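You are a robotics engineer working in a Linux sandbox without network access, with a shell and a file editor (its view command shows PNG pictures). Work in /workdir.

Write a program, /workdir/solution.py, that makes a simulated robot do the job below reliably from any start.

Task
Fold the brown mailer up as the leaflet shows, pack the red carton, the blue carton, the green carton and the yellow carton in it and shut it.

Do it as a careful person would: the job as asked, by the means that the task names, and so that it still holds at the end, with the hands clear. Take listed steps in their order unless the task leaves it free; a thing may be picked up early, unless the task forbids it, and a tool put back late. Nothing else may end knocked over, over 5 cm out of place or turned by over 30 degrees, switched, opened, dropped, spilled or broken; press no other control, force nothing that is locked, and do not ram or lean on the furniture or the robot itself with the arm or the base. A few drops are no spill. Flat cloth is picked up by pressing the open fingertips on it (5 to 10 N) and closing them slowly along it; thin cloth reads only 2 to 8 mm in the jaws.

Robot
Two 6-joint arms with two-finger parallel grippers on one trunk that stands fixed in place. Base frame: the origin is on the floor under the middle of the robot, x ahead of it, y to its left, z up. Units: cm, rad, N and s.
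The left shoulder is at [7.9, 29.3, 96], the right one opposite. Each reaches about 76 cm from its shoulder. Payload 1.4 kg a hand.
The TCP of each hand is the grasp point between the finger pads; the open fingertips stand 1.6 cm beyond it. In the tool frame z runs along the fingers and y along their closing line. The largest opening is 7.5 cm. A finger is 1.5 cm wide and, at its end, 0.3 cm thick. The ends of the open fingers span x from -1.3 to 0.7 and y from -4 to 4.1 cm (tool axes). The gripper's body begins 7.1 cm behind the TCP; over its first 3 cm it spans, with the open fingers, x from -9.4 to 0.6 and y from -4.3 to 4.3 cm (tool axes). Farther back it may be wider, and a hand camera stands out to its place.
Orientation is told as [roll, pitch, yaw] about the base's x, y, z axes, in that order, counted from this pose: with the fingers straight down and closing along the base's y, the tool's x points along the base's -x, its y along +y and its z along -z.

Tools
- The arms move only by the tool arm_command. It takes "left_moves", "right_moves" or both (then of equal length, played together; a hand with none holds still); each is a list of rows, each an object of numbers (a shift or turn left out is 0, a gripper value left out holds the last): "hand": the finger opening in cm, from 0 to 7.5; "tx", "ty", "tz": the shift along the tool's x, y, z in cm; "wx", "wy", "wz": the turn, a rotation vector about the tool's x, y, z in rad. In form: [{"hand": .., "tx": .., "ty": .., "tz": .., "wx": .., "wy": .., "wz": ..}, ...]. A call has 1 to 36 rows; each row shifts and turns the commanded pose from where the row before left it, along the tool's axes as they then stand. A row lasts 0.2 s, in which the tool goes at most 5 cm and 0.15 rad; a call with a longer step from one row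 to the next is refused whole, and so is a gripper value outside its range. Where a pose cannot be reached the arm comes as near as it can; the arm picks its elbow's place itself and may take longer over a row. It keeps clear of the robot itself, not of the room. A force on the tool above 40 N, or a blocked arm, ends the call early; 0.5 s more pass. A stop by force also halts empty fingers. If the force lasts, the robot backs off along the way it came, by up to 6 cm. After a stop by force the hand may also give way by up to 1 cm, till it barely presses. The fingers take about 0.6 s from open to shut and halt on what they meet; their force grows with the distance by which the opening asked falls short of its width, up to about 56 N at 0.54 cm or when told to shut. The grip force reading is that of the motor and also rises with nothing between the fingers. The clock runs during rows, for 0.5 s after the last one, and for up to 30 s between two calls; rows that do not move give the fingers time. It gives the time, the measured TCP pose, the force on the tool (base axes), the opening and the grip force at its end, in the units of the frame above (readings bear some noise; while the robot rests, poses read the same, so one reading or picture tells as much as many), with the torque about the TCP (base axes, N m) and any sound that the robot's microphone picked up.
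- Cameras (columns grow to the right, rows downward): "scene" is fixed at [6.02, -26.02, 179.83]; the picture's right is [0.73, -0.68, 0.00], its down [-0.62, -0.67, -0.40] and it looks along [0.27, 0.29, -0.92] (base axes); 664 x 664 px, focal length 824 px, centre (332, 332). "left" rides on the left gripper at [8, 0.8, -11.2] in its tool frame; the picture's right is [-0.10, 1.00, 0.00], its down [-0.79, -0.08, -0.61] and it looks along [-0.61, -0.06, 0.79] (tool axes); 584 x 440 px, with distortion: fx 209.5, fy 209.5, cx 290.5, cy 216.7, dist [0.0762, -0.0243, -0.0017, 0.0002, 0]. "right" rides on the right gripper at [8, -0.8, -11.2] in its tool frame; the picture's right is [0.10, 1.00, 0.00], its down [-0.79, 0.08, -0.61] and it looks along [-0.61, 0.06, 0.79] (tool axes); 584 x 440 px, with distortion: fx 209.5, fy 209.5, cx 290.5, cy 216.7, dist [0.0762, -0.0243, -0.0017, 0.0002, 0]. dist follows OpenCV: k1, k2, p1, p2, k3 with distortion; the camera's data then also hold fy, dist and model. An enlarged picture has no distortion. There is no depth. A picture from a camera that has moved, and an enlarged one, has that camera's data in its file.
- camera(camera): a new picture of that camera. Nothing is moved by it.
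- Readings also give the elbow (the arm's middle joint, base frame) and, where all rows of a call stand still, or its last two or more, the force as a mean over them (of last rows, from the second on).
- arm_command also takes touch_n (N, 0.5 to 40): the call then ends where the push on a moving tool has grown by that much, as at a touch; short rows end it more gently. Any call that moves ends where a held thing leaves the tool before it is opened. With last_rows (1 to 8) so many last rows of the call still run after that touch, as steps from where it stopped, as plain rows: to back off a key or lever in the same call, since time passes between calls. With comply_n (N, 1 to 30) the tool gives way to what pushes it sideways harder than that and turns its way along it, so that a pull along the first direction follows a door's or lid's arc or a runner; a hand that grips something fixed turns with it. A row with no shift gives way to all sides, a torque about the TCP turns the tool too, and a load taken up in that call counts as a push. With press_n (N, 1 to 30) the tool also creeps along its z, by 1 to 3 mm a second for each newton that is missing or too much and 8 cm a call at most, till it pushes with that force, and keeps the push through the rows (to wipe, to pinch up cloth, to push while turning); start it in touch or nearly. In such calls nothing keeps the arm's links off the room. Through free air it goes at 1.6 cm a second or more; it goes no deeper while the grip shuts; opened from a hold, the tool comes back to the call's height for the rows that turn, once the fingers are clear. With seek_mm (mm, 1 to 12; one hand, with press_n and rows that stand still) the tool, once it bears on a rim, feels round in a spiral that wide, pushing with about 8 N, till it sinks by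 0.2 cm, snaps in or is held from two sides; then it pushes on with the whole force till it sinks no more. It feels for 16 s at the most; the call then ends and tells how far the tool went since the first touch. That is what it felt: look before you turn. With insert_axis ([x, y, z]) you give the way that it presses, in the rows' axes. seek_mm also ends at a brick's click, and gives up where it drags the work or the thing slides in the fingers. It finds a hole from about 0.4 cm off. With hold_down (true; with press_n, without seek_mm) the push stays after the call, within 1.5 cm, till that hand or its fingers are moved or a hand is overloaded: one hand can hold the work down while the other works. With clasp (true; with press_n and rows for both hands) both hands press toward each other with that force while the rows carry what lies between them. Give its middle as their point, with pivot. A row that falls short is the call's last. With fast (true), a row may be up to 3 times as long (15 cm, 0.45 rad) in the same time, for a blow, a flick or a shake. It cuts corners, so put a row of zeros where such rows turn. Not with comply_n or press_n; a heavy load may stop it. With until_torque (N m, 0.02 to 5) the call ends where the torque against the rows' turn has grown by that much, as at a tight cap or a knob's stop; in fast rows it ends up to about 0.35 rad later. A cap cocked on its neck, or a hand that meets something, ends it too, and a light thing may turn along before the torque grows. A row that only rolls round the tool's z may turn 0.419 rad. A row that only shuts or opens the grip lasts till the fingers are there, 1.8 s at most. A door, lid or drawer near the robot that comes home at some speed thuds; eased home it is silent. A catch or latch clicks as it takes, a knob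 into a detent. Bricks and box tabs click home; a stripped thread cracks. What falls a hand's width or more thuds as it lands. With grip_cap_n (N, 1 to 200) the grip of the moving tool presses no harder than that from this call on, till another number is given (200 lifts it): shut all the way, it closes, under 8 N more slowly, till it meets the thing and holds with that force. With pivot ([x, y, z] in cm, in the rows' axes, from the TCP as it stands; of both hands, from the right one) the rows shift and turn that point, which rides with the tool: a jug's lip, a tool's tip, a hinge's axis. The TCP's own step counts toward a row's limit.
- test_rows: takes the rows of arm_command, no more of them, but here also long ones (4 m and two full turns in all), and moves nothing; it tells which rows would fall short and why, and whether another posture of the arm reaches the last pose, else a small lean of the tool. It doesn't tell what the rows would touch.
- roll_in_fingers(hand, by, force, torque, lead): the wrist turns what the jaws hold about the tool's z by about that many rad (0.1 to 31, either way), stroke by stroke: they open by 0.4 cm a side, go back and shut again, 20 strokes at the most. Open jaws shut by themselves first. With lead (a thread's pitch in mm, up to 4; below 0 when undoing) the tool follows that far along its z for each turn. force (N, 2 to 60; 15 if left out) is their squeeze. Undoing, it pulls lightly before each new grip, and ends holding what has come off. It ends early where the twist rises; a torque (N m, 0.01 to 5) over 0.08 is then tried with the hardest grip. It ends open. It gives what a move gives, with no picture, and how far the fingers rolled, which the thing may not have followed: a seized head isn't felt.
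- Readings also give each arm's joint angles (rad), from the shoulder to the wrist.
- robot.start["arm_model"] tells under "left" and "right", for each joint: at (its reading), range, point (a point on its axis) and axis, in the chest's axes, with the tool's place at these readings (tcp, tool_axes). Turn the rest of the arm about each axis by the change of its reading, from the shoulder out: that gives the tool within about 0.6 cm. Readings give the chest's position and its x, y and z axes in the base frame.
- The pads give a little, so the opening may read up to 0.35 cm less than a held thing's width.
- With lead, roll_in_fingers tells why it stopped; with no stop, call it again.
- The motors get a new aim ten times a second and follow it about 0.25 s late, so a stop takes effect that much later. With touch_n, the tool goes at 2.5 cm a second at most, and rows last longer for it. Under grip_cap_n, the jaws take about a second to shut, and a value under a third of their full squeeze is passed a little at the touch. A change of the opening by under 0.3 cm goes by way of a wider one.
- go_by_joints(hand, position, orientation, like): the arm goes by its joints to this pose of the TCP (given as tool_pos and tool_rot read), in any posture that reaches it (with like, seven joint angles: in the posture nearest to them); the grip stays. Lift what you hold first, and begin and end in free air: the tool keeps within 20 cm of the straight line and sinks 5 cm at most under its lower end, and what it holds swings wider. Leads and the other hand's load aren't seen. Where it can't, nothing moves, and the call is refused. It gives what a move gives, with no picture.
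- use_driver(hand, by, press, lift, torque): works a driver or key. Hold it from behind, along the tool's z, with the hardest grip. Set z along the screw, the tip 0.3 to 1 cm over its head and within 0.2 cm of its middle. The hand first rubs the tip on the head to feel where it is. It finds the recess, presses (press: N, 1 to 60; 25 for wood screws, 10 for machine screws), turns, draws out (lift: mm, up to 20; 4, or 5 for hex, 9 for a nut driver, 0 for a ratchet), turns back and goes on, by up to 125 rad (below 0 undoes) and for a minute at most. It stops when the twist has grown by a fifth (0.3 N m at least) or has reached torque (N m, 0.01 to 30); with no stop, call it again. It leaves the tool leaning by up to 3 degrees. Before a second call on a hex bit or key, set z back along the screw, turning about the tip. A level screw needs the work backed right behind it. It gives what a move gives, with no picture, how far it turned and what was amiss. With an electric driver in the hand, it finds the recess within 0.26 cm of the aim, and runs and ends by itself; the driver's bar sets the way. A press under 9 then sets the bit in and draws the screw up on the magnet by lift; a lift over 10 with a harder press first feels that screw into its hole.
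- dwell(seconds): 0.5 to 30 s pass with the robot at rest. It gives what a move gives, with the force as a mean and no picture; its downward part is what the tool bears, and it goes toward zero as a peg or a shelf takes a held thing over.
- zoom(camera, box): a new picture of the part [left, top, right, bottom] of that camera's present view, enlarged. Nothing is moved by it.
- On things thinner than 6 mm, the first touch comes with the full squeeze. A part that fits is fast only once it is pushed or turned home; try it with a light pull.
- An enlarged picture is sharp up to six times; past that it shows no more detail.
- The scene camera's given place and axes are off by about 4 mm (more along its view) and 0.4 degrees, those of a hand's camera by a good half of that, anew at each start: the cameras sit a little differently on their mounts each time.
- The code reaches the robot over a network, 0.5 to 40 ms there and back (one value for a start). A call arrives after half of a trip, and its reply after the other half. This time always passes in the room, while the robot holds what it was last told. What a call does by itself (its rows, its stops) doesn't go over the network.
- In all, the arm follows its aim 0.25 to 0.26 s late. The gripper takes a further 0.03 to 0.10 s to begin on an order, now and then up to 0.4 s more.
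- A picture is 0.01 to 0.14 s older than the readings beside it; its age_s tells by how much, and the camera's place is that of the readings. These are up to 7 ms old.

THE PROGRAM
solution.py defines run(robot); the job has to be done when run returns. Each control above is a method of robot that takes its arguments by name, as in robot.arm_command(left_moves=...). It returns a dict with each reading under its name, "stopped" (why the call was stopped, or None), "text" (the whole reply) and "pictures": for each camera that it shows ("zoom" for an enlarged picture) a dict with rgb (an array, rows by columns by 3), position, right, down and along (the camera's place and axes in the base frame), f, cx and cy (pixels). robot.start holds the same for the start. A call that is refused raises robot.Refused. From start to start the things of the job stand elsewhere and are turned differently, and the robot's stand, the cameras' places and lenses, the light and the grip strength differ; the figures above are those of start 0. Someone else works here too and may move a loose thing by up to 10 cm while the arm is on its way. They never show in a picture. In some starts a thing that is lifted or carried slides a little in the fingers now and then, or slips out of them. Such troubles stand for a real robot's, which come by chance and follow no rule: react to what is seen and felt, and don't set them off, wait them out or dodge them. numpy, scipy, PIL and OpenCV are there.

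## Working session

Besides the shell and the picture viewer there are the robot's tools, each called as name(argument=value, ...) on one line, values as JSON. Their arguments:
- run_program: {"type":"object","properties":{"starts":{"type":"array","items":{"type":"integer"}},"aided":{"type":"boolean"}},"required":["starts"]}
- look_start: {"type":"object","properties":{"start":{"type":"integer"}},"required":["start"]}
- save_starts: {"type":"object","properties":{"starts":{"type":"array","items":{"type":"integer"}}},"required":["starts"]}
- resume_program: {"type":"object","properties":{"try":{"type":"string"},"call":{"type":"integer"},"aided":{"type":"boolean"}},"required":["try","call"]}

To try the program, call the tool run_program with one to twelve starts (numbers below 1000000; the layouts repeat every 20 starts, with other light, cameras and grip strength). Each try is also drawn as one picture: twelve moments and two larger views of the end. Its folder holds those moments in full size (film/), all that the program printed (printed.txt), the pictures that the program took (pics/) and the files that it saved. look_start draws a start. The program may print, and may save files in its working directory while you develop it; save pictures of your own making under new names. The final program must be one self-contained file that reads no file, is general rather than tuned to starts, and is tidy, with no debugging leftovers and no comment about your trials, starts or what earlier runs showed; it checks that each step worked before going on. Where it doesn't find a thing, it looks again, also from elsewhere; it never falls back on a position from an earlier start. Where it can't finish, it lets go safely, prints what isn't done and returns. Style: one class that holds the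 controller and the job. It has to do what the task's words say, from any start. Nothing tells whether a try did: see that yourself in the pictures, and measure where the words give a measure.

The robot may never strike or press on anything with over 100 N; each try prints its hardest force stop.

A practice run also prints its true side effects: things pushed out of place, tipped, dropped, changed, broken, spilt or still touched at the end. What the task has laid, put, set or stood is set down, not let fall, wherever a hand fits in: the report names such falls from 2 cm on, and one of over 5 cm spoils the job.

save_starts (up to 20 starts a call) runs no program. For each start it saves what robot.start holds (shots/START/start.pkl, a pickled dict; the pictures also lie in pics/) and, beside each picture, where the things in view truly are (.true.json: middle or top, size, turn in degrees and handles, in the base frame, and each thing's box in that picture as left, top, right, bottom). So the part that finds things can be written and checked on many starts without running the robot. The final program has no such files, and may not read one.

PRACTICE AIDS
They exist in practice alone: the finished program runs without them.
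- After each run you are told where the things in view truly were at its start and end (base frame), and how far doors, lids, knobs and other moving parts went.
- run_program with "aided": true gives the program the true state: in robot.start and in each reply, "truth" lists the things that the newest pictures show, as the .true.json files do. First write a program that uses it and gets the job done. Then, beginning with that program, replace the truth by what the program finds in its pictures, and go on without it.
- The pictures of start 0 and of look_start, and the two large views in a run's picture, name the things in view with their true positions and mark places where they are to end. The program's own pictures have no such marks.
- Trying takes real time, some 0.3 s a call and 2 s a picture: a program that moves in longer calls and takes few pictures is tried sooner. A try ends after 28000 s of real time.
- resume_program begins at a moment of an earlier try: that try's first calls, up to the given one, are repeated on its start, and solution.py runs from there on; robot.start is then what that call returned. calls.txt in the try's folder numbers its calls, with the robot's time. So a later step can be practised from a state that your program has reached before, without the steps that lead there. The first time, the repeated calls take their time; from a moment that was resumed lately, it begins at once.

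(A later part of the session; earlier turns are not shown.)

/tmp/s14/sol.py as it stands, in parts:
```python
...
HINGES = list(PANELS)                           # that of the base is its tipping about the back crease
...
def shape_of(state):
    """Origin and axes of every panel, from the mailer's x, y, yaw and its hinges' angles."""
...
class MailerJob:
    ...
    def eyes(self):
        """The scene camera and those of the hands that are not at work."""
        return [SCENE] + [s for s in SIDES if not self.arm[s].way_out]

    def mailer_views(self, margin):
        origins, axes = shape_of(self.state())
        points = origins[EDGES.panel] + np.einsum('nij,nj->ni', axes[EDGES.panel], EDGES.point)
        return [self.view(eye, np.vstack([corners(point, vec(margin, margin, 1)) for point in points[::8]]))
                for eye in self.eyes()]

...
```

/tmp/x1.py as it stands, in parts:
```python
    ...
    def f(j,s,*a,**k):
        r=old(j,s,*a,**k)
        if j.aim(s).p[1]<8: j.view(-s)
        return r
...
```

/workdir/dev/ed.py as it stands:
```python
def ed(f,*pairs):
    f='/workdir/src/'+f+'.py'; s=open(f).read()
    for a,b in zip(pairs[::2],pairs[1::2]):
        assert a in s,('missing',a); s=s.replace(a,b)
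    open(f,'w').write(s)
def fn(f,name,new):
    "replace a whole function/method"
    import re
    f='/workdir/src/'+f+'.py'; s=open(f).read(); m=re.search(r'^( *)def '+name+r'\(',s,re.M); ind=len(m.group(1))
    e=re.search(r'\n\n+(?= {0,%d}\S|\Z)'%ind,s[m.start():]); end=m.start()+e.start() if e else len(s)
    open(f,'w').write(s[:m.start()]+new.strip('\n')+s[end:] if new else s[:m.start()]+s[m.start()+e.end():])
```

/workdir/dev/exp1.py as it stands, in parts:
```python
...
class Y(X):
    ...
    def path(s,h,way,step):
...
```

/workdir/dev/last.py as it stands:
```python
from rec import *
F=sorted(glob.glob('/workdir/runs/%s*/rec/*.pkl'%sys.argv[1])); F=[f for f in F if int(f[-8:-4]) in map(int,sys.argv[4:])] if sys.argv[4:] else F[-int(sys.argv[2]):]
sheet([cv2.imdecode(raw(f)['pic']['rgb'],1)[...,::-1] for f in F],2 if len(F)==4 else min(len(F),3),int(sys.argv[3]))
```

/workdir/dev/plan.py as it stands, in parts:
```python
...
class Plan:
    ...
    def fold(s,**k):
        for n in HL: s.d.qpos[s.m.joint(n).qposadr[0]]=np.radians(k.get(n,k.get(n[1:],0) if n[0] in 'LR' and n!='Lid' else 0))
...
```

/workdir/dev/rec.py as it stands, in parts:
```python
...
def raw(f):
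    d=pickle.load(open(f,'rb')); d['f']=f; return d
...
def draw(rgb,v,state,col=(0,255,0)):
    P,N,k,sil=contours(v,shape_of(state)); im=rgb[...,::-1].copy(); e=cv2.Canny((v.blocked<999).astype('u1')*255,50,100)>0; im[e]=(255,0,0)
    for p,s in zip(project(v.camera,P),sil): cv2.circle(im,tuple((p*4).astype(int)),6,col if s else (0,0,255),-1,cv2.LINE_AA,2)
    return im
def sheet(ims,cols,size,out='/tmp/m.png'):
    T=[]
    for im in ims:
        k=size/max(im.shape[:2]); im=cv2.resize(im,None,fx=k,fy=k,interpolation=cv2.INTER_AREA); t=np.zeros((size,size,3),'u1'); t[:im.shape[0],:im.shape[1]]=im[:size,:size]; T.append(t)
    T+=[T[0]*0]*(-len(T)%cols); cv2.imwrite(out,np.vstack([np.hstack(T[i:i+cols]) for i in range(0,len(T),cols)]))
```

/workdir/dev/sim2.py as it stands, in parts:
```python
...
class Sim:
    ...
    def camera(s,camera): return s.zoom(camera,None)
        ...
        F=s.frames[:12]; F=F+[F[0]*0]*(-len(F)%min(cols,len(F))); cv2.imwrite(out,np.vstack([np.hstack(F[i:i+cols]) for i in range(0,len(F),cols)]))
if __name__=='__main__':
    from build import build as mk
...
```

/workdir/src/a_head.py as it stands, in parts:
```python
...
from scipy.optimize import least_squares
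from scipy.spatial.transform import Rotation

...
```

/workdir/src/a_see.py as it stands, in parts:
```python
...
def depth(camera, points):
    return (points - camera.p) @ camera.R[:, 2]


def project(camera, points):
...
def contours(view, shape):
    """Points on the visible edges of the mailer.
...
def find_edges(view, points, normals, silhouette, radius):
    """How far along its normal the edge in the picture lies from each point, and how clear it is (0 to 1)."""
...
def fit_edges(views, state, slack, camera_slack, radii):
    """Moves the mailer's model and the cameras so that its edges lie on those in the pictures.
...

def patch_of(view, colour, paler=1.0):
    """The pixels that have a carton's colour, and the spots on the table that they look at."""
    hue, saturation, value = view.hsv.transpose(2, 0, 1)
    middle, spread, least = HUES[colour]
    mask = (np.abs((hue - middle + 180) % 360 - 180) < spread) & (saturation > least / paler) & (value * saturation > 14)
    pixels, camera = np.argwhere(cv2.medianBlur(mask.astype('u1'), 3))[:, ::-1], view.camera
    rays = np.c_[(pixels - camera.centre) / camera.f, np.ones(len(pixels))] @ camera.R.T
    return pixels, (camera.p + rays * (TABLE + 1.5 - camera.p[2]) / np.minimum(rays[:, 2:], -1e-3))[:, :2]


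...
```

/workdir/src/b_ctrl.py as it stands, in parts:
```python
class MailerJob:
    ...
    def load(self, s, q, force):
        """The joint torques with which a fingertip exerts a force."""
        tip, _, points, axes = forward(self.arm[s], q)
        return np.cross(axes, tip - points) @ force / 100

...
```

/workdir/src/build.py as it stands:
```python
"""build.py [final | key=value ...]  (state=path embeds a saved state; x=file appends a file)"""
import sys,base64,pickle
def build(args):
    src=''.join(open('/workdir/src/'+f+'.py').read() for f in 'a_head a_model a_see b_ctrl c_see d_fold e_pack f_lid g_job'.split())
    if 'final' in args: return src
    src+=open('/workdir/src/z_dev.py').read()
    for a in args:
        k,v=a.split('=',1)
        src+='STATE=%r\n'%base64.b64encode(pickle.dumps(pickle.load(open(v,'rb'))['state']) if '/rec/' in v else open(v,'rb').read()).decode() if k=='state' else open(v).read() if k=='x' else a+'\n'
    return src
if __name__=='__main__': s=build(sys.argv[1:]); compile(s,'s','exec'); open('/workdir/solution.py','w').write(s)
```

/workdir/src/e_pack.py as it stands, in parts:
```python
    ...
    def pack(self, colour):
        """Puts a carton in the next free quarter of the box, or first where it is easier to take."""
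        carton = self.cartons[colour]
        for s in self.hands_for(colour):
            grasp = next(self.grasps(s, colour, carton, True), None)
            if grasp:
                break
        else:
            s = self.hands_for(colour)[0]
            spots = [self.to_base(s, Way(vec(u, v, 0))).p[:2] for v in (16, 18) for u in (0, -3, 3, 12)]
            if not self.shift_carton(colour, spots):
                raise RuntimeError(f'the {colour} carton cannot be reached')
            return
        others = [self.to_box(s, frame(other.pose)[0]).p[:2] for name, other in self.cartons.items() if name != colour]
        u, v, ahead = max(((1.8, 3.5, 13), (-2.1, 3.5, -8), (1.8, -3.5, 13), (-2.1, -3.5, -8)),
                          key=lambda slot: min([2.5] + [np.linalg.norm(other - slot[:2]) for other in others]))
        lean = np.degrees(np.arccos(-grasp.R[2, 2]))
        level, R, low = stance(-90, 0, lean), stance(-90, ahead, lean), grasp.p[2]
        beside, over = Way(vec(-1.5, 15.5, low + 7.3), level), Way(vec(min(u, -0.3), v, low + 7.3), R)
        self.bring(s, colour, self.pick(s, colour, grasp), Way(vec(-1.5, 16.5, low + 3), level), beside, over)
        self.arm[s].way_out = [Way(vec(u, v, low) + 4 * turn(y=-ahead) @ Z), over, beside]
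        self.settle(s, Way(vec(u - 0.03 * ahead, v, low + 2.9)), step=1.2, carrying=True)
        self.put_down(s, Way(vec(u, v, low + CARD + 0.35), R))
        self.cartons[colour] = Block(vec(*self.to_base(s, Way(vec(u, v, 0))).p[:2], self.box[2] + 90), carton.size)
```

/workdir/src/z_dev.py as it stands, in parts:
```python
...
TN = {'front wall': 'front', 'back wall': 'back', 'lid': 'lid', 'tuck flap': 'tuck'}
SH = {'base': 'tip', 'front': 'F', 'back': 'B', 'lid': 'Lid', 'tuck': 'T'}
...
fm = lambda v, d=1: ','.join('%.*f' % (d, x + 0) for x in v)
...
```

```bash
cd /workdir; grep -v "  see \| pick \| withdraw \|  look" runs/069_start14/log.txt | cut -c1-130; cat > /tmp/t.py <<'E'
import sys; sys.path.insert(0,'/workdir/dev')
from rec import *
print([raw(f)['n'] for f in sorted(glob.glob('/workdir/runs/069*/rec/*.pkl')) if raw(f)['k']=='camera'])
E
python3 /tmp/t.py
```

```text
  cartons red 13.4,19.7/46 blue 13.0,-22.6/88 green 20.9,19.7/83 yellow 18.5,-16.6/70
356 519 approach r @13.0,22.6,5.8 e-0.1,-0.1,0.2 F-6,1,1 w5.80  box 37.0,0.6,0.0/0
361 525 bring r @13.1,22.4,3.8 e-0.1,0.1,-0.1 F1,1,-2 w3.07  box 37.0,0.6,0.0/0
362 527 bring r @-1.5,20.0,3.8 e-0.4,0.1,-0.1 F2,-0,-2 w3.07  box 37.0,0.6,0.0/0
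363 528 bring r @-1.5,16.5,3.8 e-0.1,-0.1,0.0 F-2,1,2 w3.07  box 37.0,0.6,0.0/0
364 529 bring r @-1.5,15.5,8.2 e0.4,-0.1,0.1 F0,1,-2 w3.07  box 37.0,0.6,0.0/0
365 530 bring r @-0.3,3.5,8.2 e-0.3,-0.0,0.1 F-3,2,1 w3.07  box 37.0,0.6,0.0/0
366 532 f r @1.4,3.5,3.8 e-0.2,0.2,0.0 F-3,2,0 w3.07  box 37.0,0.6,0.0/0
367 532 f r @1.4,3.5,3.8 e0.2,-0.2,0.1 F0,-0,1 w3.07  box 37.0,0.6,0.0/0
368 533 f r @1.4,3.5,3.8 e0.2,-0.3,0.1 F-4,3,0 w3.07  box 37.0,0.6,0.0/0
370 535 put_down r @1.8,3.5,1.5 e0.0,0.0,0.1 F-3,1,2 w3.07  box 37.0,0.6,0.0/1
371 536 put_down r @1.8,3.5,1.5 e0.0,-0.0,0.1 F-2,1,2 w3.89  box 37.0,0.6,0.0/1
  cartons red 13.4,19.7/46 blue 2.1,-3.8/90 green 20.9,19.7/83 yellow 18.5,-16.6/70
387 546 approach l @13.4,19.7,5.8 e-0.2,-0.1,0.1 F-4,2,-0 w7.49  box 37.0,0.6,0.0/0
392 552 bring l @13.6,23.0,3.8 e-0.2,0.2,-0.3 F6,0,-2 w6.04  box 37.0,0.6,0.0/0
393 554 bring l @-3.0,23.0,4.0 e-0.2,-0.0,-0.1 F3,0,-1 w6.04  box 37.0,0.6,0.0/0
394 555 bring l @-3.0,16.0,4.0 e0.1,0.1,0.1 F-3,1,1 w6.04  box 37.0,0.6,0.0/0
395 556 put_down l @-3.0,16.0,1.0 e-0.1,0.2,0.0 F0,0,2 w6.04  box 37.0,0.6,0.0/0
396 558 put_down l @-3.0,16.0,1.0 e0.0,0.1,-0.0 F-2,1,1 w6.82  box 37.0,0.6,0.0/0
  cartons red -2.9,16.0/46 blue 2.1,-3.8/90 green 20.9,19.7/83 yellow 18.5,-16.6/70
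406 565 approach l @-2.9,16.0,5.8 e-0.1,-0.3,-0.0 F-3,1,-0 w5.83  box 37.0,0.6,0.0/0
411 572 bring l @-2.9,20.0,3.8 e-0.1,0.2,0.0 F2,-2,-1 w3.11  box 37.0,0.6,0.0/0
412 576 bring l @-1.5,20.0,3.8 e0.2,0.1,0.0 F-3,1,1 w3.11  box 37.0,0.6,0.0/0
413 577 bring l @-1.5,16.5,3.8 e0.0,-0.0,-0.0 F-3,2,0 w3.11  box 37.0,0.6,0.0/0
414 578 bring l @-1.5,15.5,8.2 e0.3,-0.1,-0.1 F1,1,-2 w3.11  box 37.0,0.6,0.0/0
415 579 bring l @-0.3,3.5,8.2 e-0.3,-0.0,0.0 F-2,3,0 w3.11  box 37.0,0.6,0.0/0
416 581 f l @1.4,3.5,3.8 e-0.2,0.2,-0.1 F-3,2,1 w3.11  box 37.0,0.6,0.0/0
417 582 f l @1.4,3.5,3.8 e0.1,-0.2,0.1 F-3,2,1 w3.11  box 37.0,0.6,0.0/0
418 582 f l @1.4,3.5,3.8 e0.3,-0.3,0.1 F-2,1,1 w3.11  box 37.0,0.6,0.0/0
420 584 put_down l @1.8,3.5,1.5 e0.1,-0.1,0.1 F-2,2,1 w3.11  box 37.0,0.6,0.0/1
421 585 put_down l @1.8,3.5,1.5 e0.1,-0.2,0.0 F0,-0,1 w3.97  box 37.0,0.6,0.0/0
  cartons red 2.2,3.3/88 blue 2.1,-3.8/89 green 20.9,19.7/83 yellow 18.5,-16.6/70
433 595 approach r @18.5,16.6,5.8 e-0.0,-0.2,0.2 F-8,2,1 w5.78  box 37.0,0.6,0.0/0
438 602 bring r @18.6,23.0,3.8 e-0.2,0.3,-0.3 F-1,0,-2 w3.09  box 37.0,0.6,0.0/0
439 604 bring r @-1.5,23.0,3.8 e-0.2,0.1,-0.1 F3,-1,-2 w3.09  box 37.0,0.6,0.0/0
440 605 bring r @-1.5,16.5,3.8 e-0.0,-0.1,-0.0 F-2,1,1 w3.09  box 37.0,0.6,0.0/0
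441 606 bring r @-1.5,15.5,8.2 e0.5,-0.2,-0.1 F0,-0,-2 w3.09  box 37.0,0.6,0.0/0
442 608 bring r @-2.1,3.5,8.2 e0.2,-0.2,-0.0 F-4,3,0 w3.09  box 37.0,0.6,0.0/0
443 609 f r @-1.9,3.5,3.8 e0.6,-0.2,0.4 F-0,0,3 w3.09  box 37.0,0.6,0.0/2
444 610 f r @-1.9,3.5,3.8 e0.7,-0.4,0.3 F2,0,3 w3.09  box 37.0,0.6,0.0/3
445 610 f r @-1.9,3.5,3.8 e0.7,-0.3,0.3 F-3,1,3 w3.09  box 37.0,0.6,0.0/3
447 612 put_down r @-2.1,3.5,1.5 e0.2,-0.2,0.4 F-1,2,6 w3.09  box 37.1,0.7,0.0/7 B=82 Lid=2
448 613 put_down r @-2.1,3.5,1.5 e0.1,-0.2,0.3 F1,-0,4 w3.87  box 36.7,0.7,-1.0/8 F=85
  cartons red 2.6,3.3/88 blue 3.3,-4.0/88 green 20.9,19.9/84 yellow -1.4,-4.0/90
468 623 approach l @20.9,19.9,5.8 e-0.7,-0.2,-0.1 F-4,1,1 w7.50  box 36.6,0.8,-1.0/0
473 629 bring l @21.3,23.0,3.8 e-0.3,0.1,-0.4 F5,-2,-2 w6.04  box 36.6,0.8,-1.0/0 T=32
474 632 bring l @-0.0,23.0,4.0 e-0.5,0.1,-0.4 F2,0,-2 w6.04  box 36.6,0.8,-1.0/0
475 633 bring l @-0.0,16.0,4.0 e-0.2,-0.1,0.0 F-3,1,1 w6.04  box 36.6,0.8,-1.0/0
476 634 put_down l @-0.0,16.0,1.0 e-0.2,0.0,-0.0 F-0,-0,2 w6.04  box 36.6,0.8,-1.0/0
477 636 put_down l @-0.0,16.0,1.0 e-0.2,0.0,-0.1 F1,1,1 w6.84  box 36.6,0.8,-1.0/0
  cartons red 2.6,3.3/89 blue 3.2,-3.9/88 green -0.2,16.1/54 yellow -1.2,-3.4/91
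491 644 approach l @-0.2,16.1,5.8 e-0.0,-0.1,-0.0 F-3,3,0 w5.76  box 36.6,0.8,-1.0/0
496 651 bring l @-0.3,23.0,3.8 e-0.2,0.1,-0.2 F3,-2,-2 w3.09  box 36.6,0.8,-1.0/0
497 656 bring l @-1.5,23.0,3.8 e0.1,-0.0,-0.0 F-4,1,1 w3.09  box 36.6,0.8,-1.0/0
498 657 bring l @-1.5,16.5,3.8 e0.1,-0.0,-0.1 F-3,1,1 w3.09  box 36.6,0.8,-1.0/0
499 658 bring l @-1.5,15.5,8.2 e0.4,-0.3,-0.2 F1,1,-3 w3.09  box 36.6,0.8,-1.0/0
500 659 bring l @-2.1,3.5,8.2 e0.2,-0.1,0.0 F-3,1,0 w3.09  box 36.6,0.8,-1.0/0
501 660 f l @-1.9,3.5,3.8 e-0.1,0.1,0.0 F-1,-1,2 w3.09  box 36.6,0.8,-1.0/0
502 661 f l @-1.9,3.5,3.8 e0.0,-0.1,-0.0 F-0,0,2 w3.09  box 36.6,0.8,-1.0/0
504 663 put_down l @-2.1,3.5,1.5 e0.4,-0.2,0.2 F-1,0,5 w3.09  box 36.6,0.8,-1.0/7
505 664 put_down l @-2.1,3.5,1.5 e0.4,-0.4,0.1 F-1,1,3 w3.87  box 36.4,0.8,0.0/8 Lid=7
  cartons red 3.6,3.0/89 blue 3.4,-4.0/87 green -1.2,3.0/87 yellow -0.9,-3.9/87
== MARK 6 call 528 t 670.1 box 36.3,0.8,0.0/0 F=85 B=82 Lid=5 T=32 Lfe=89 Lbe=90 Lo=90 Lt=81 Li=98 Rfe=89 Rbe=90 Ro=90 Rt=80 Ri=99
END box 36.3,0.8,0.0/0 F=85 B=82 Lid=5 T=32 Lfe=89 Lbe=90 Lo=90 Lt=81 Li=98 Rfe=89 Rbe=90 Ro=90 Rt=80 Ri=99
[369, 372, 419, 422, 446, 449, 503, 506]
```

```bash
cd /workdir; python3 dev/last.py 069 0 584 372 446 449 506
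```

```text
(no output)
```

View /tmp/m.png

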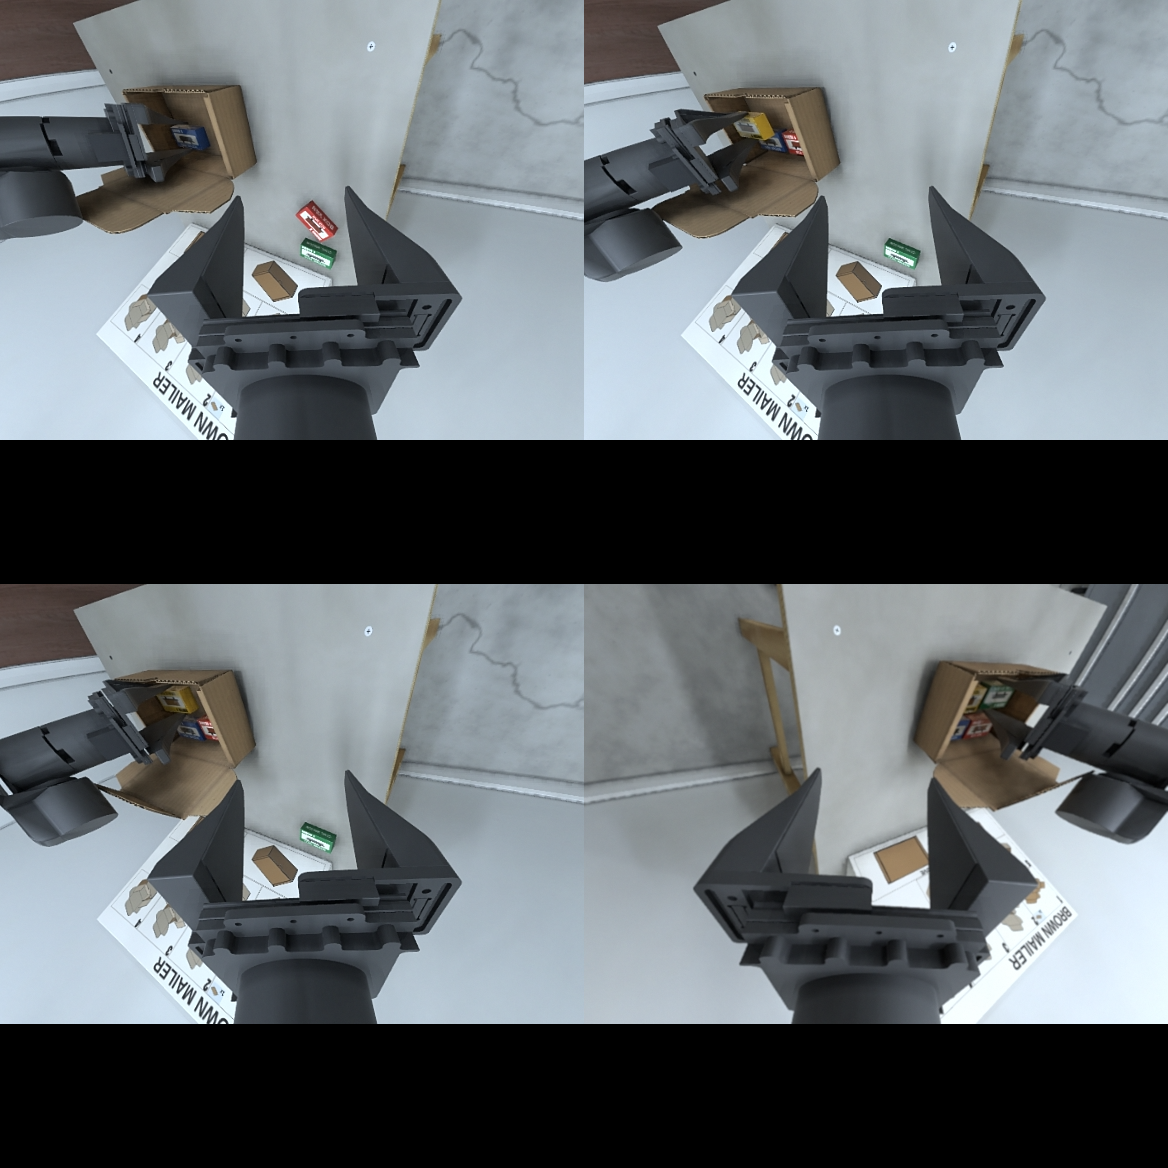

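```bash
cd /workdir; python3 - <<'E'
import sys; sys.path.insert(0,'dev')
from ed import *
ed('e_pack',"((1.8, 3.5, 13), (-2.1, 3.5, -8), (1.8, -3.5, 13), (-2.1, -3.5, -8))","((2.2, 3.4, 16), (-1.8, 3.4, 2), (2.2, -3.4, 16), (-1.8, -3.4, 2))")
E
cat > dev/looks.py <<'E'
from rec import *
import itertools
def groups(pat):
    out=[]
    for r in sorted(glob.glob('/workdir/runs/%s*'%pat)):
        D=[raw(f) for f in sorted(glob.glob(r+'/rec/*.pkl')) if os.path.getsize(f)]
        D=[d for d in D if 'look' in d['state'].get('why',{}).get('who',[])]
        for k,g in itertools.groupby(D,lambda d:d['state']['looks']): out.append(list(g))
    return out
def truth(g):
    T=g[-1]['T']; fresh={TN[t['name'][13:]] for d in g for t in d['truth'] or [] if 'now' in t}
    return np.r_[T['box'],[T['fold'][h] for h in HINGES]],fresh|{'base'}
def label(g):
    w=g[0]['state']['why']; who=[x for x in w['who'] if x not in('view','mailer_views','look','<listcomp>')]
    return '%s:%d %s %s'%(g[0]['f'].split('/')[3][:3],g[0]['n'],who[0],','.join(SH[h] for h in w['hinges']))
E
cd dev; python3 - <<'E'
from looks import *
G=groups('0[456]'); print(len(G))
for g in G:
    if g[0]['state']['why']['hinges']: print(label(g),len(g),end=' | ')
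E
```

```text
Traceback (most recent call last):
  File "<stdin>", line 2, in <module>
  File "/workdir/dev/looks.py", line 6, in groups
    D=[raw(f) for f in sorted(glob.glob(r+'/rec/*.pkl')) if os.path.getsize(f)]
       ~~~^^^
  File "/workdir/dev/rec.py", line 9, in raw
    d=pickle.load(open(f,'rb')); d['f']=f; return d
EOFError: Ran out of input
```

```bash
cd /workdir/dev; rm -f ../runs/066_start14/rec/*; python3 - <<'E'
from looks import *
G=groups('0[456]'); print(len(G))
for g in G:
    if g[0]['state']['why']['hinges']: print(label(g).replace(' until',''),end=' | ')
E
```

```text
149
049:87 lift_back Lbe | 049:92 B,Lbe | 049:105 lift_back Lbe | 049:121 B,Lbe | 049:142 B | 049:164 F | 049:182 F | 049:200 F | 049:217 F | 050:87 B,Lbe | 050:103 B,Lbe | 052:87 B,Lbe | 052:103 B,Lbe | 052:122 F | 052:142 B | 052:159 F | 052:180 Lbe | 052:188 Lfe | 052:210 Rbe | 052:218 Rfe | 052:228 Ro,Rt,Ri | 052:246 Ro,Rt,Ri | 052:264 Ro,Rt,Ri | 052:282 Ro,Rt,Ri | 052:300 Ro,Rt,Ri | 052:325 Ro,Rt,Ri | 053:239 Ro,Rt,Ri | 053:255 Ro,Rt,Ri | 053:271 Ro,Rt,Ri | 053:288 Ro,Rt,Ri | 053:306 Ro,Rt,Ri | 053:324 Ro,Rt,Ri | 054:238 Ro,Rt,Ri | 054:253 Ro,Rt,Ri | 055:260 Ro,Rt,Ri | 055:315 Lo,Lt,Li | 056:180 Lbe | 056:188 Lfe | 056:210 Rbe | 056:218 Rfe | 056:228 Ro | 056:252 Ro,Rt,Ri | 056:273 Ro,Rt,Ri | 057:180 Lbe | 057:188 Lfe | 057:210 Rbe | 057:218 Rfe | 057:228 Ro | 057:253 Ro,Rt,Ri | 057:277 Lo | 058:180 Lbe | 058:188 Lfe | 058:210 Rbe | 058:218 Rfe | 058:228 Ro | 058:253 Ro,Rt,Ri | 058:277 Lo | 058:296 Lo,Lt,Li | 058:306 Lo,Lt,Li | 059:306 Lo,Lt,Li | 059:317 Lo,Lt,Li | 062:339 Lo,Lt,Li | 062:616 T | 062:624 Lw | 062:646 Rw | 062:654 Rw | 062:662 Rw | 062:679 Lid,T | 063:684 Lw | 063:725 EXTRA Lid,T | 063:729 EXTRA Lid,T | 064:705 EXTRA Lid,T | 064:708 EXTRA Lid,T | 064:723 EXTRA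 Lid,T | 068:714 EXTRA Lid,T | 
```

```bash
cd /workdir; python3 - <<'E'
import sys; sys.path.insert(0,'dev')
from ed import *
ed('a_see','''def patch_of(''','''def agreement(views, state, radius=0.5):
    """How well the edges of the mailer in a state agree with the pictures."""
    shape, total = shape_of(state), 0
    for view in views:
        points, normals, _, silhouette = contours(view, shape)
        offset, clear = find_edges(view, points, normals, silhouette, radius)
        total += (clear * np.exp(-2 * (offset / radius) ** 2) - 0.4) @ np.where(silhouette, 1, 0.6)
    return total


def search_hinge(views, state, hinge):
    """The state, with one hinge turned as far as need be, that agrees best with the pictures."""
    one = np.arange(len(state)) == 3 + HINGES.index(hinge)
    turns = [by for by in range(-140, 141, 4) if -50 < state @ one + by < 135]
    return state + one * max(turns, key=lambda by: agreement(views, state + by * one) - min(abs(by) / 8, 4))


def fit_mailer(views, state, slack, hinges):
    """Fits the mailer's model to the pictures, of which the first is the scene camera's.

    The named hinges may be at any angle.  Gives the state, its agreement, and the part of its silhouette that matches.
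    """
    camera_slack = [0.05, 0.02] + [0.1, 0.25] * (len(views) - 1)
    state = fit_edges(views, state, slack, camera_slack, (2, 1.4, 1, 0.7))[0]
    for hinge in hinges * 2 if len(hinges) > 1 else hinges:
        state = search_hinge(views, state, hinge)
    state, views, matches = fit_edges(views, state, slack, camera_slack, (0.7, 0.5, 0.35, 0.35))
    return state, agreement(views, state), matches[:, 0].sum() / (matches[:, 1].sum() + 10)


def patch_of(''')
fn('c_see','look','''
    def slack(self):
        """How far the mailer's x, y, yaw and hinges are likely to have moved since the last look."""
        def play(hinge):
            if hinge[1] in self.latched and hinge[0] != 'wing':
                return 0.3
            return 4 if abs(self.fold[hinge]) > 3 or hinge == 'lid' else 0.7
        return np.r_[1.5, 1.5, 5, list(map(play, HINGES))]

    def look(self, *hinges):
        """Finds how the mailer lies and is folded.  The named hinges may be far from where they are thought to be."""
        views = self.mailer_views(3)
        state, score, matched = fit_mailer(views, self.state(), self.slack(), hinges)
        self.box, self.fold, self.sure = state[:3], dict(zip(HINGES, state[3:])), matched
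''')
E
cat > dev/evl.py <<'E'
from looks import *
from multiprocessing import Pool
G=[g for p in sys.argv[1].split(',') for g in groups(p)]
def one(i):
    g=G[i]; L=[load(d) for d in g]; j=L[0][0]; n=len(j.eyes()); V=[v for _,v in L[:n]]; j.mailer_views=lambda m:V
    tr,fresh=truth(g); pri=j.state(); t=time.time()
    try: j.look(*j.why['hinges'])
    except Exception as e: return label(g)+' EXC '+repr(e)[:60],True,np.zeros(3)
    e=j.state()-tr; bad=[(h,k) for k,h in enumerate(HINGES,3) if abs(e[k])>(4 if h in j.why['hinges'] and h[0] not in('top','inner') else 15 if h[0] in('top','inner') else 5)]
    return '%s e%s m%.2f '%(label(g),fm(e[:3]),j.sure)+' '.join('%s%s %.0f>%.0f(%.0f)'%(SH[h],'' if h in fresh else '?',pri[k],j.state()[k],tr[k]) for h,k in bad), bool([h for h,k in bad if h in fresh]) or np.abs(e[:3]*[1,1,.3]).max()>.45 or j.sure<.7, e[:3]
if __name__=='__main__':
    t=time.time(); R=Pool(2).map(one,range(len(G)))
    for s,b,e in R:
        if b or 'all' in sys.argv: print(s[:200])
    E=np.array([e for _,_,e in R]); print(len(R),sum(b for _,b,_ in R),'med',np.median(E,0),'mad',np.median(np.abs(E-np.median(E,0)),0),round(time.time()-t))
E
cd dev; OMP_NUM_THREADS=1 python3 evl.py 049,05[2358],06
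```

```text
049:142 until B e0.0,0.0,-0.1 m0.80 Rbe -25>-25(-40)
049:164 until F e0.0,0.0,-0.2 m0.60 B? 97>105(81)
049:200 until F e-0.0,0.0,0.0 m0.92 Rbe -40>-35(-22)
052:108 lift_front  e-0.7,-0.1,-0.5 m0.94 
052:149 fold_front  e0.0,0.0,-0.0 m0.78 F 50>50(133)
052:236 hold_front  e-0.0,-0.0,0.2 m0.96 F 84>82(90)
052:254 hold_front  e0.0,0.0,-0.0 m0.96 F 83>82(89)
052:272 hold_front  e-0.0,-0.0,-0.4 m0.96 F 83>82(89)
052:290 hold_front  e0.0,0.0,-0.3 m0.96 F 82>81(89)
052:308 hold_front  e-0.0,-0.0,-0.6 m0.96 F 82>82(88)
052:325 until Ro,Rt,Ri e0.0,0.0,0.3 m0.91 F 90>83(90)
053:239 until Ro,Rt,Ri e-0.0,0.1,0.2 m0.93 F 91>84(91) Rt? 80>12(39) Ri 100>95(70)
053:255 until Ro,Rt,Ri e0.0,0.0,0.3 m0.83 F 91>83(91) Ro? 90>43(51) Rt? 80>62(32) Ri 100>94(71)
053:271 until Ro,Rt,Ri e0.1,-0.0,0.4 m0.88 F 91>83(91) Ro? 90>45(51) Rt? 80>60(32) Ri 100>94(72)
053:288 until Ro,Rt,Ri e0.0,0.0,0.1 m0.92 F 91>83(90)
053:306 until Ro,Rt,Ri e0.1,0.0,-0.2 m0.80 F 90>84(90) Ro? 90>43(52) Rt? 80>59(32) Ri 100>98(72)
053:324 until Ro,Rt,Ri e0.0,0.1,-0.4 m0.88 F 90>84(90) Ri 100>54(72)
055:260 until Ro,Rt,Ri e-0.0,-0.0,0.1 m0.92 F 91>86(91)
058:218 until Rfe e0.1,0.0,-0.6 m0.94 Rfe 75>-0(82)
060:304 free_hands  e-0.0,0.0,-0.6 m0.85 Lfe 90>84(90) Lbe 90>84(90)
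062:616 until T e-0.0,0.0,0.0 m0.85 T 56>72(67)
062:646 until Rw e-0.1,-0.1,0.2 m0.85 Lid 7>14(8)
062:679 until Lid,T e4.6,-17.2,-56.4 m0.02 tip 0>0(26) Lid 5>78(6) T 65>25(63)
063:668 free_hands  e0.0,-0.0,0.3 m0.84 Lw 81>80(54)
063:725 EXTRA Lid,T e-0.1,0.0,-0.4 m0.80 F? 86>82(91) Lid? 90>55(76) Rw 90>90(97)
064:705 EXTRA Lid,T e-0.0,-0.0,-0.5 m0.85 Lid 70>13(8) T 102>73(66)
064:719 free_hands  e-0.0,0.0,0.2 m0.65 B? 91>78(91) Lid? 90>97(8) T? 90>86(65)
115 27 med [ 0.01  0.03 -0.07] mad [0.03 0.02 0.27] 40
```

```bash
cd /workdir/dev; cat > shw.py <<'E'
from looks import *
ims=[]
for a in sys.argv[2:]:
    r,n=a.split(':'); g=[g for g in groups(r) if g[0]['n']==int(n)][0]; L=[load(d) for d in g]; j=L[0][0]; L=L[:len(j.eyes())]; V=[v for _,v in L]; j.mailer_views=lambda m:V; j.look(*j.why['hinges']); tr=truth(g)[0]
    print(a,'fit',agreement(V,j.state()),'true',agreement(V,tr))
    ims+=[draw(k.rgb,v,j.state()) for k,v in L]
sheet(ims,2 if len(ims) in(2,4) else 3,int(sys.argv[1]))
E
python3 shw.py 600 052:236 058:218
```

```text
052:236 fit 220.20958778204638 true 216.39733888077762
058:218 fit 237.7187437639578 true 175.95025977355814
```

View /tmp/m.png

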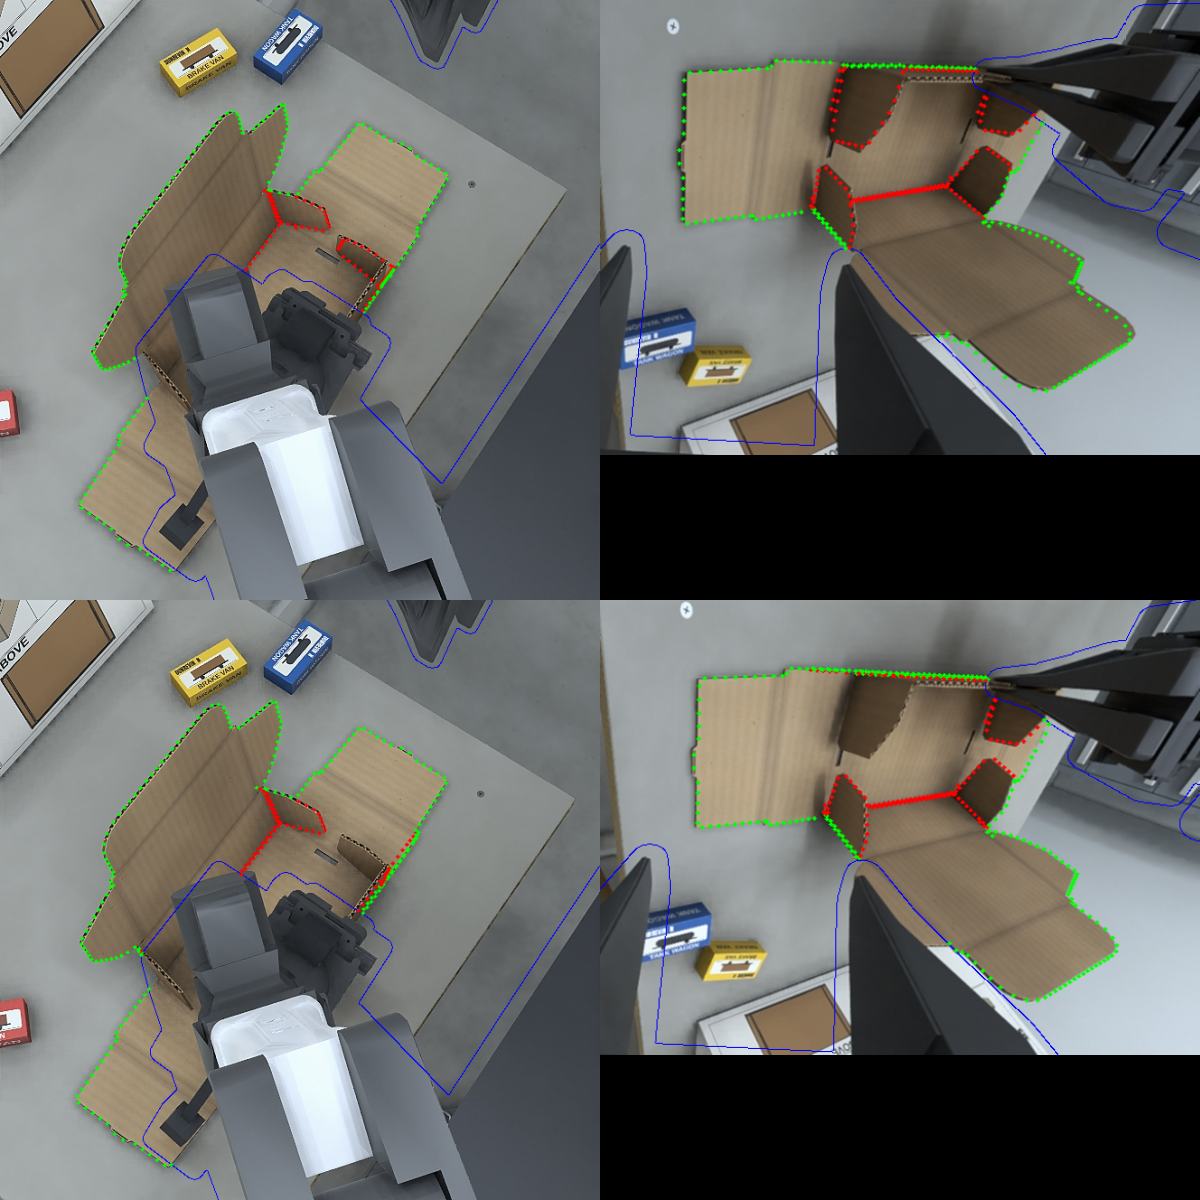

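```bash
cd /workdir; python3 - <<'E'
import sys; sys.path.insert(0,'dev')
from ed import *
fn('a_see','agreement','''
def agreement(views, state, radius=0.5):
    """How well the edges of the mailer in a state agree with the pictures.  Edges that coincide count once."""
    shape, total = shape_of(state), 0
    for view in views:
        points, normals, _, silhouette = contours(view, shape)
        offset, clear = find_edges(view, points, normals, silhouette, radius)
        found = project(view.camera, points + offset[:, None] * normals) / view.camera.f
        crowd = np.clip(1 - cdist(found, found) * depth(view.camera, points) / 0.6, 0, 1).sum(0)
        total += (clear * np.exp(-2 * (offset / radius) ** 2) - 0.35) @ (np.where(silhouette, 1, 0.7) / crowd)
    return total
''')
ed('a_head',"from scipy.spatial.transform","from scipy.spatial.distance import cdist\nfrom scipy.spatial.transform")
E
cd dev; cat > scn.py <<'E'
from looks import *
IN={v:k for k,v in SH.items()}
for a in sys.argv[1:]:
    r,n,h=a.split(':'); g=[g for g in groups(r) if g[0]['n']==int(n)][0]; L=[load(d) for d in g]; j=L[0][0]; L=L[:len(j.eyes())]; V=[v for _,v in L]; tr=truth(g)[0]; k=3+HINGES.index(IN[h])
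    st,V,_=fit_edges(V,tr,np.r_[1,1,3,np.ones(len(HINGES))*.5],[.05,.02]+[.1,.25]*(len(V)-1),(.7,.5,.35))
    sc=[(agreement(V,st+b*(np.arange(len(st))==k))-agreement(V,st),b) for b in range(-120,61,3)]
    print(a,'true %.0f'%tr[k],' '.join('%d:%.0f'%(b,s) for s,b in sc if abs(b)<13),'| far best %.0f at %d'%max(x for x in sc if abs(x[1])>13))
E
python3 scn.py 052:236:F 053:255:F 058:218:Rfe 058:188:Lfe 058:210:Rbe 062:616:T 062:646:Lid 062:662:Rw 063:684:Lw 053:255:Ro 052:87:Lbe 052:159:F 052:142:B 068:714:Lid;  python3 shw.py 500 062:616 053:255
```

```text
052:236:F true 90 -12:-24 -9:-15 -6:-12 -3:-8 0:0 3:-1 6:-9 9:-16 12:-19 | far best -21 at 15
053:255:F true 91 -12:-19 -9:-13 -6:-10 -3:-8 0:0 3:-2 6:-8 9:-11 12:-14 | far best -15 at 15
058:218:Rfe true 82 -12:-9 -9:-9 -6:-7 -3:-2 0:0 3:-1 6:-5 9:-8 12:-11 | far best -10 at -15
058:188:Lfe true 83 -12:-9 -9:-7 -6:-6 -3:-3 0:0 3:-1 6:-3 9:-7 12:-10 | far best -11 at -15
058:210:Rbe true 79 -12:-14 -9:-13 -6:-8 -3:-3 0:0 3:-2 6:-6 9:-10 12:-13 | far best -15 at 15
062:616:T true 67 -12:-21 -9:-15 -6:-17 -3:-10 0:0 3:4 6:-2 9:-11 12:-16 | far best -13 at 60
062:646:Lid true 8 -12:-100 -9:-91 -6:-86 -3:-60 0:0 3:-50 6:-74 9:-80 12:-85 | far best -86 at 18
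062:662:Rw true 94 -12:-6 -9:-6 -6:-4 -3:-1 0:0 3:-1 6:-1 9:-3 12:-4 | far best -7 at 15
063:684:Lw true 92 -12:-10 -9:-8 -6:-6 -3:-2 0:0 3:1 6:-1 9:-2 12:-4 | far best -6 at 15
053:255:Ro true 51 -12:-51 -9:-35 -6:-21 -3:-11 0:0 3:-15 6:-30 9:-47 12:-50 | far best -53 at -18
052:87:Lbe true 12 -12:-9 -9:-7 -6:-4 -3:-2 0:0 3:-2 6:-6 9:-8 12:-11 | far best -10 at -15
052:159:F true 89 -12:-65 -9:-47 -6:-37 -3:-22 0:0 3:-14 6:-41 9:-46 12:-49 | far best -52 at 15
052:142:B true 90 -12:-82 -9:-80 -6:-71 -3:-57 0:0 3:-64 6:-78 9:-91 12:-99 | far best -86 at -15
068:714:Lid true 91 -12:-68 -9:-42 -6:-22 -3:-21 0:0 3:1 6:-7 9:-13 12:-18 | far best -23 at 15
062:616 fit 189.89568866271821 true 172.69386027269866
053:255 fit 148.20346367841543 true 146.1280595173052
```

View /tmp/m.png

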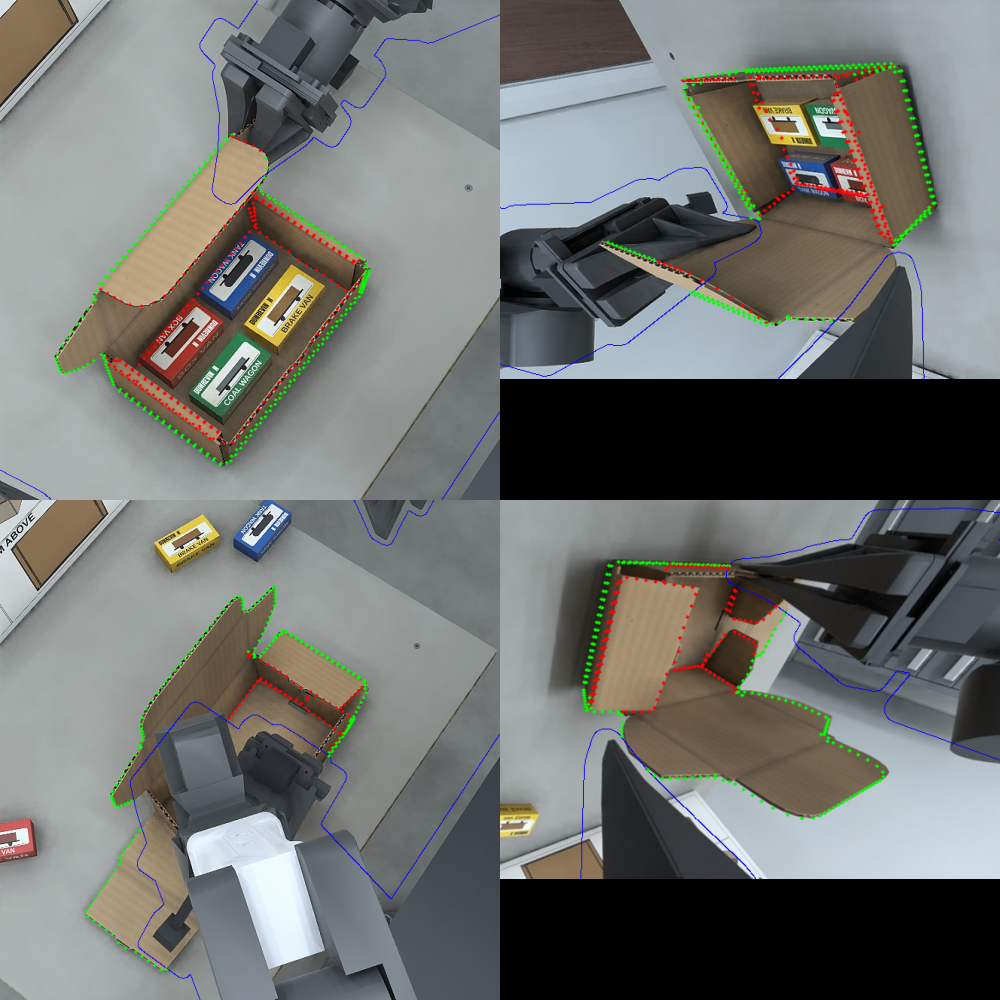

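```bash
cd /workdir; python3 - <<'E'
import sys; sys.path.insert(0,'dev')
from ed import *
fn('a_see','search_hinge','''
def search_hinges(views, state, hinges, choices, radius=0.5):
    """The state, with some hinges at whichever choice of angles agrees best with the pictures."""
    def merit(other):
        return agreement(views, other, radius) - min(np.abs(other - state).max() / 5, 3)
    states = np.tile(state, (len(choices), 1))
    states[:, [3 + HINGES.index(hinge) for hinge in hinges]] = np.reshape(choices, (len(choices), -1))
    return max([state, *states], key=merit)
''')
fn('a_see','fit_mailer','''
def fit_mailer(views, state, slack, hinges):
    """Fits the mailer's model to the pictures, of which the first is the scene camera's.

    The named hinges may be at any angle.  Gives the agreement, the part of the silhouette that matches, and the state.
    """
    def best_fit(*settings):
        fits = [fit_edges(views, state, slack * free, camera_slack, radii) for free, radii in settings]
        return max(fits, key=lambda fit: agreement(fit[1], fit[0]))
    camera_slack, rigid = [0.05, 0.02] + [0.08, 0.2] * (len(views) - 1), np.arange(len(state)) < 3
    state, views, _ = best_fit((rigid, (2, 1.4, 1, 0.7, 0.5)), (1, (2, 1.4, 1, 0.7, 0.5)), (1, (0.7, 0.5, 0.5)))
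    if len(hinges) == 3:                        # those of a side wall, whose end curls as one
        choices = [(outer, 0.37 * curl, 0.63 * curl) for outer in range(0, 91, 6) for curl in range(0, 200, 15)]
        state = search_hinges(views, state, hinges, choices, 0.8)
    for hinge in hinges:
        state = search_hinges(views, state, [hinge], range(-48, 140, 4))
    for hinge, play in zip(HINGES[1:], slack[4:]):
        if play > 1 or hinge in hinges:
            state = search_hinges(views, state, [hinge], state[3 + HINGES.index(hinge)] + play * np.arange(-5, 6))
    state, views, matches = best_fit((rigid, (0.35, 0.35)), (1, (0.35, 0.35)), (1, (0.7, 0.5, 0.35)))
    return agreement(views, state), matches[:, 0].sum() / (matches[:, 1].sum() + 10), state
''')
ed('c_see',"state, score, matched = fit_mailer","score, matched, state = fit_mailer","return 4 if abs","return 3 if abs")
E
cd dev; OMP_NUM_THREADS=1 python3 evl.py 049,05[2358],06
```

```text
052:108 lift_front  e-0.7,-0.1,-0.5 m0.94 
052:149 fold_front  e0.0,0.0,-0.0 m0.78 F 50>47(133)
053:239 until Ro,Rt,Ri e-0.0,0.1,0.1 m0.88 Rfe 90>93(87)
062:616 until T e0.0,0.0,0.0 m0.85 T 56>72(67)
062:646 until Rw e-0.1,-0.1,0.0 m0.80 Lid 7>13(8)
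062:679 until Lid,T e5.0,-17.0,-54.6 m0.01 tip 0>0(26) F 87>78(87) Lid 5>83(6) T 65>-1(63)
063:668 free_hands  e-0.0,-0.0,0.2 m0.83 Lw 81>63(54)
063:725 EXTRA Lid,T e-0.1,0.0,-0.2 m0.84 Lid? 90>55(76) Rw 90>90(97)
063:729 EXTRA Lid,T e-0.1,0.1,-0.3 m0.82 Lid? 76>55(76) Lw 92>98(92)
064:705 EXTRA Lid,T e0.0,-0.0,-0.8 m0.91 T 102>75(66)
064:719 free_hands  e0.0,0.1,0.2 m0.66 B? 91>78(91) Lid? 90>97(8) T? 90>102(65)
115 11 med [ 0.01  0.03 -0.07] mad [0.03 0.03 0.26] 104
```

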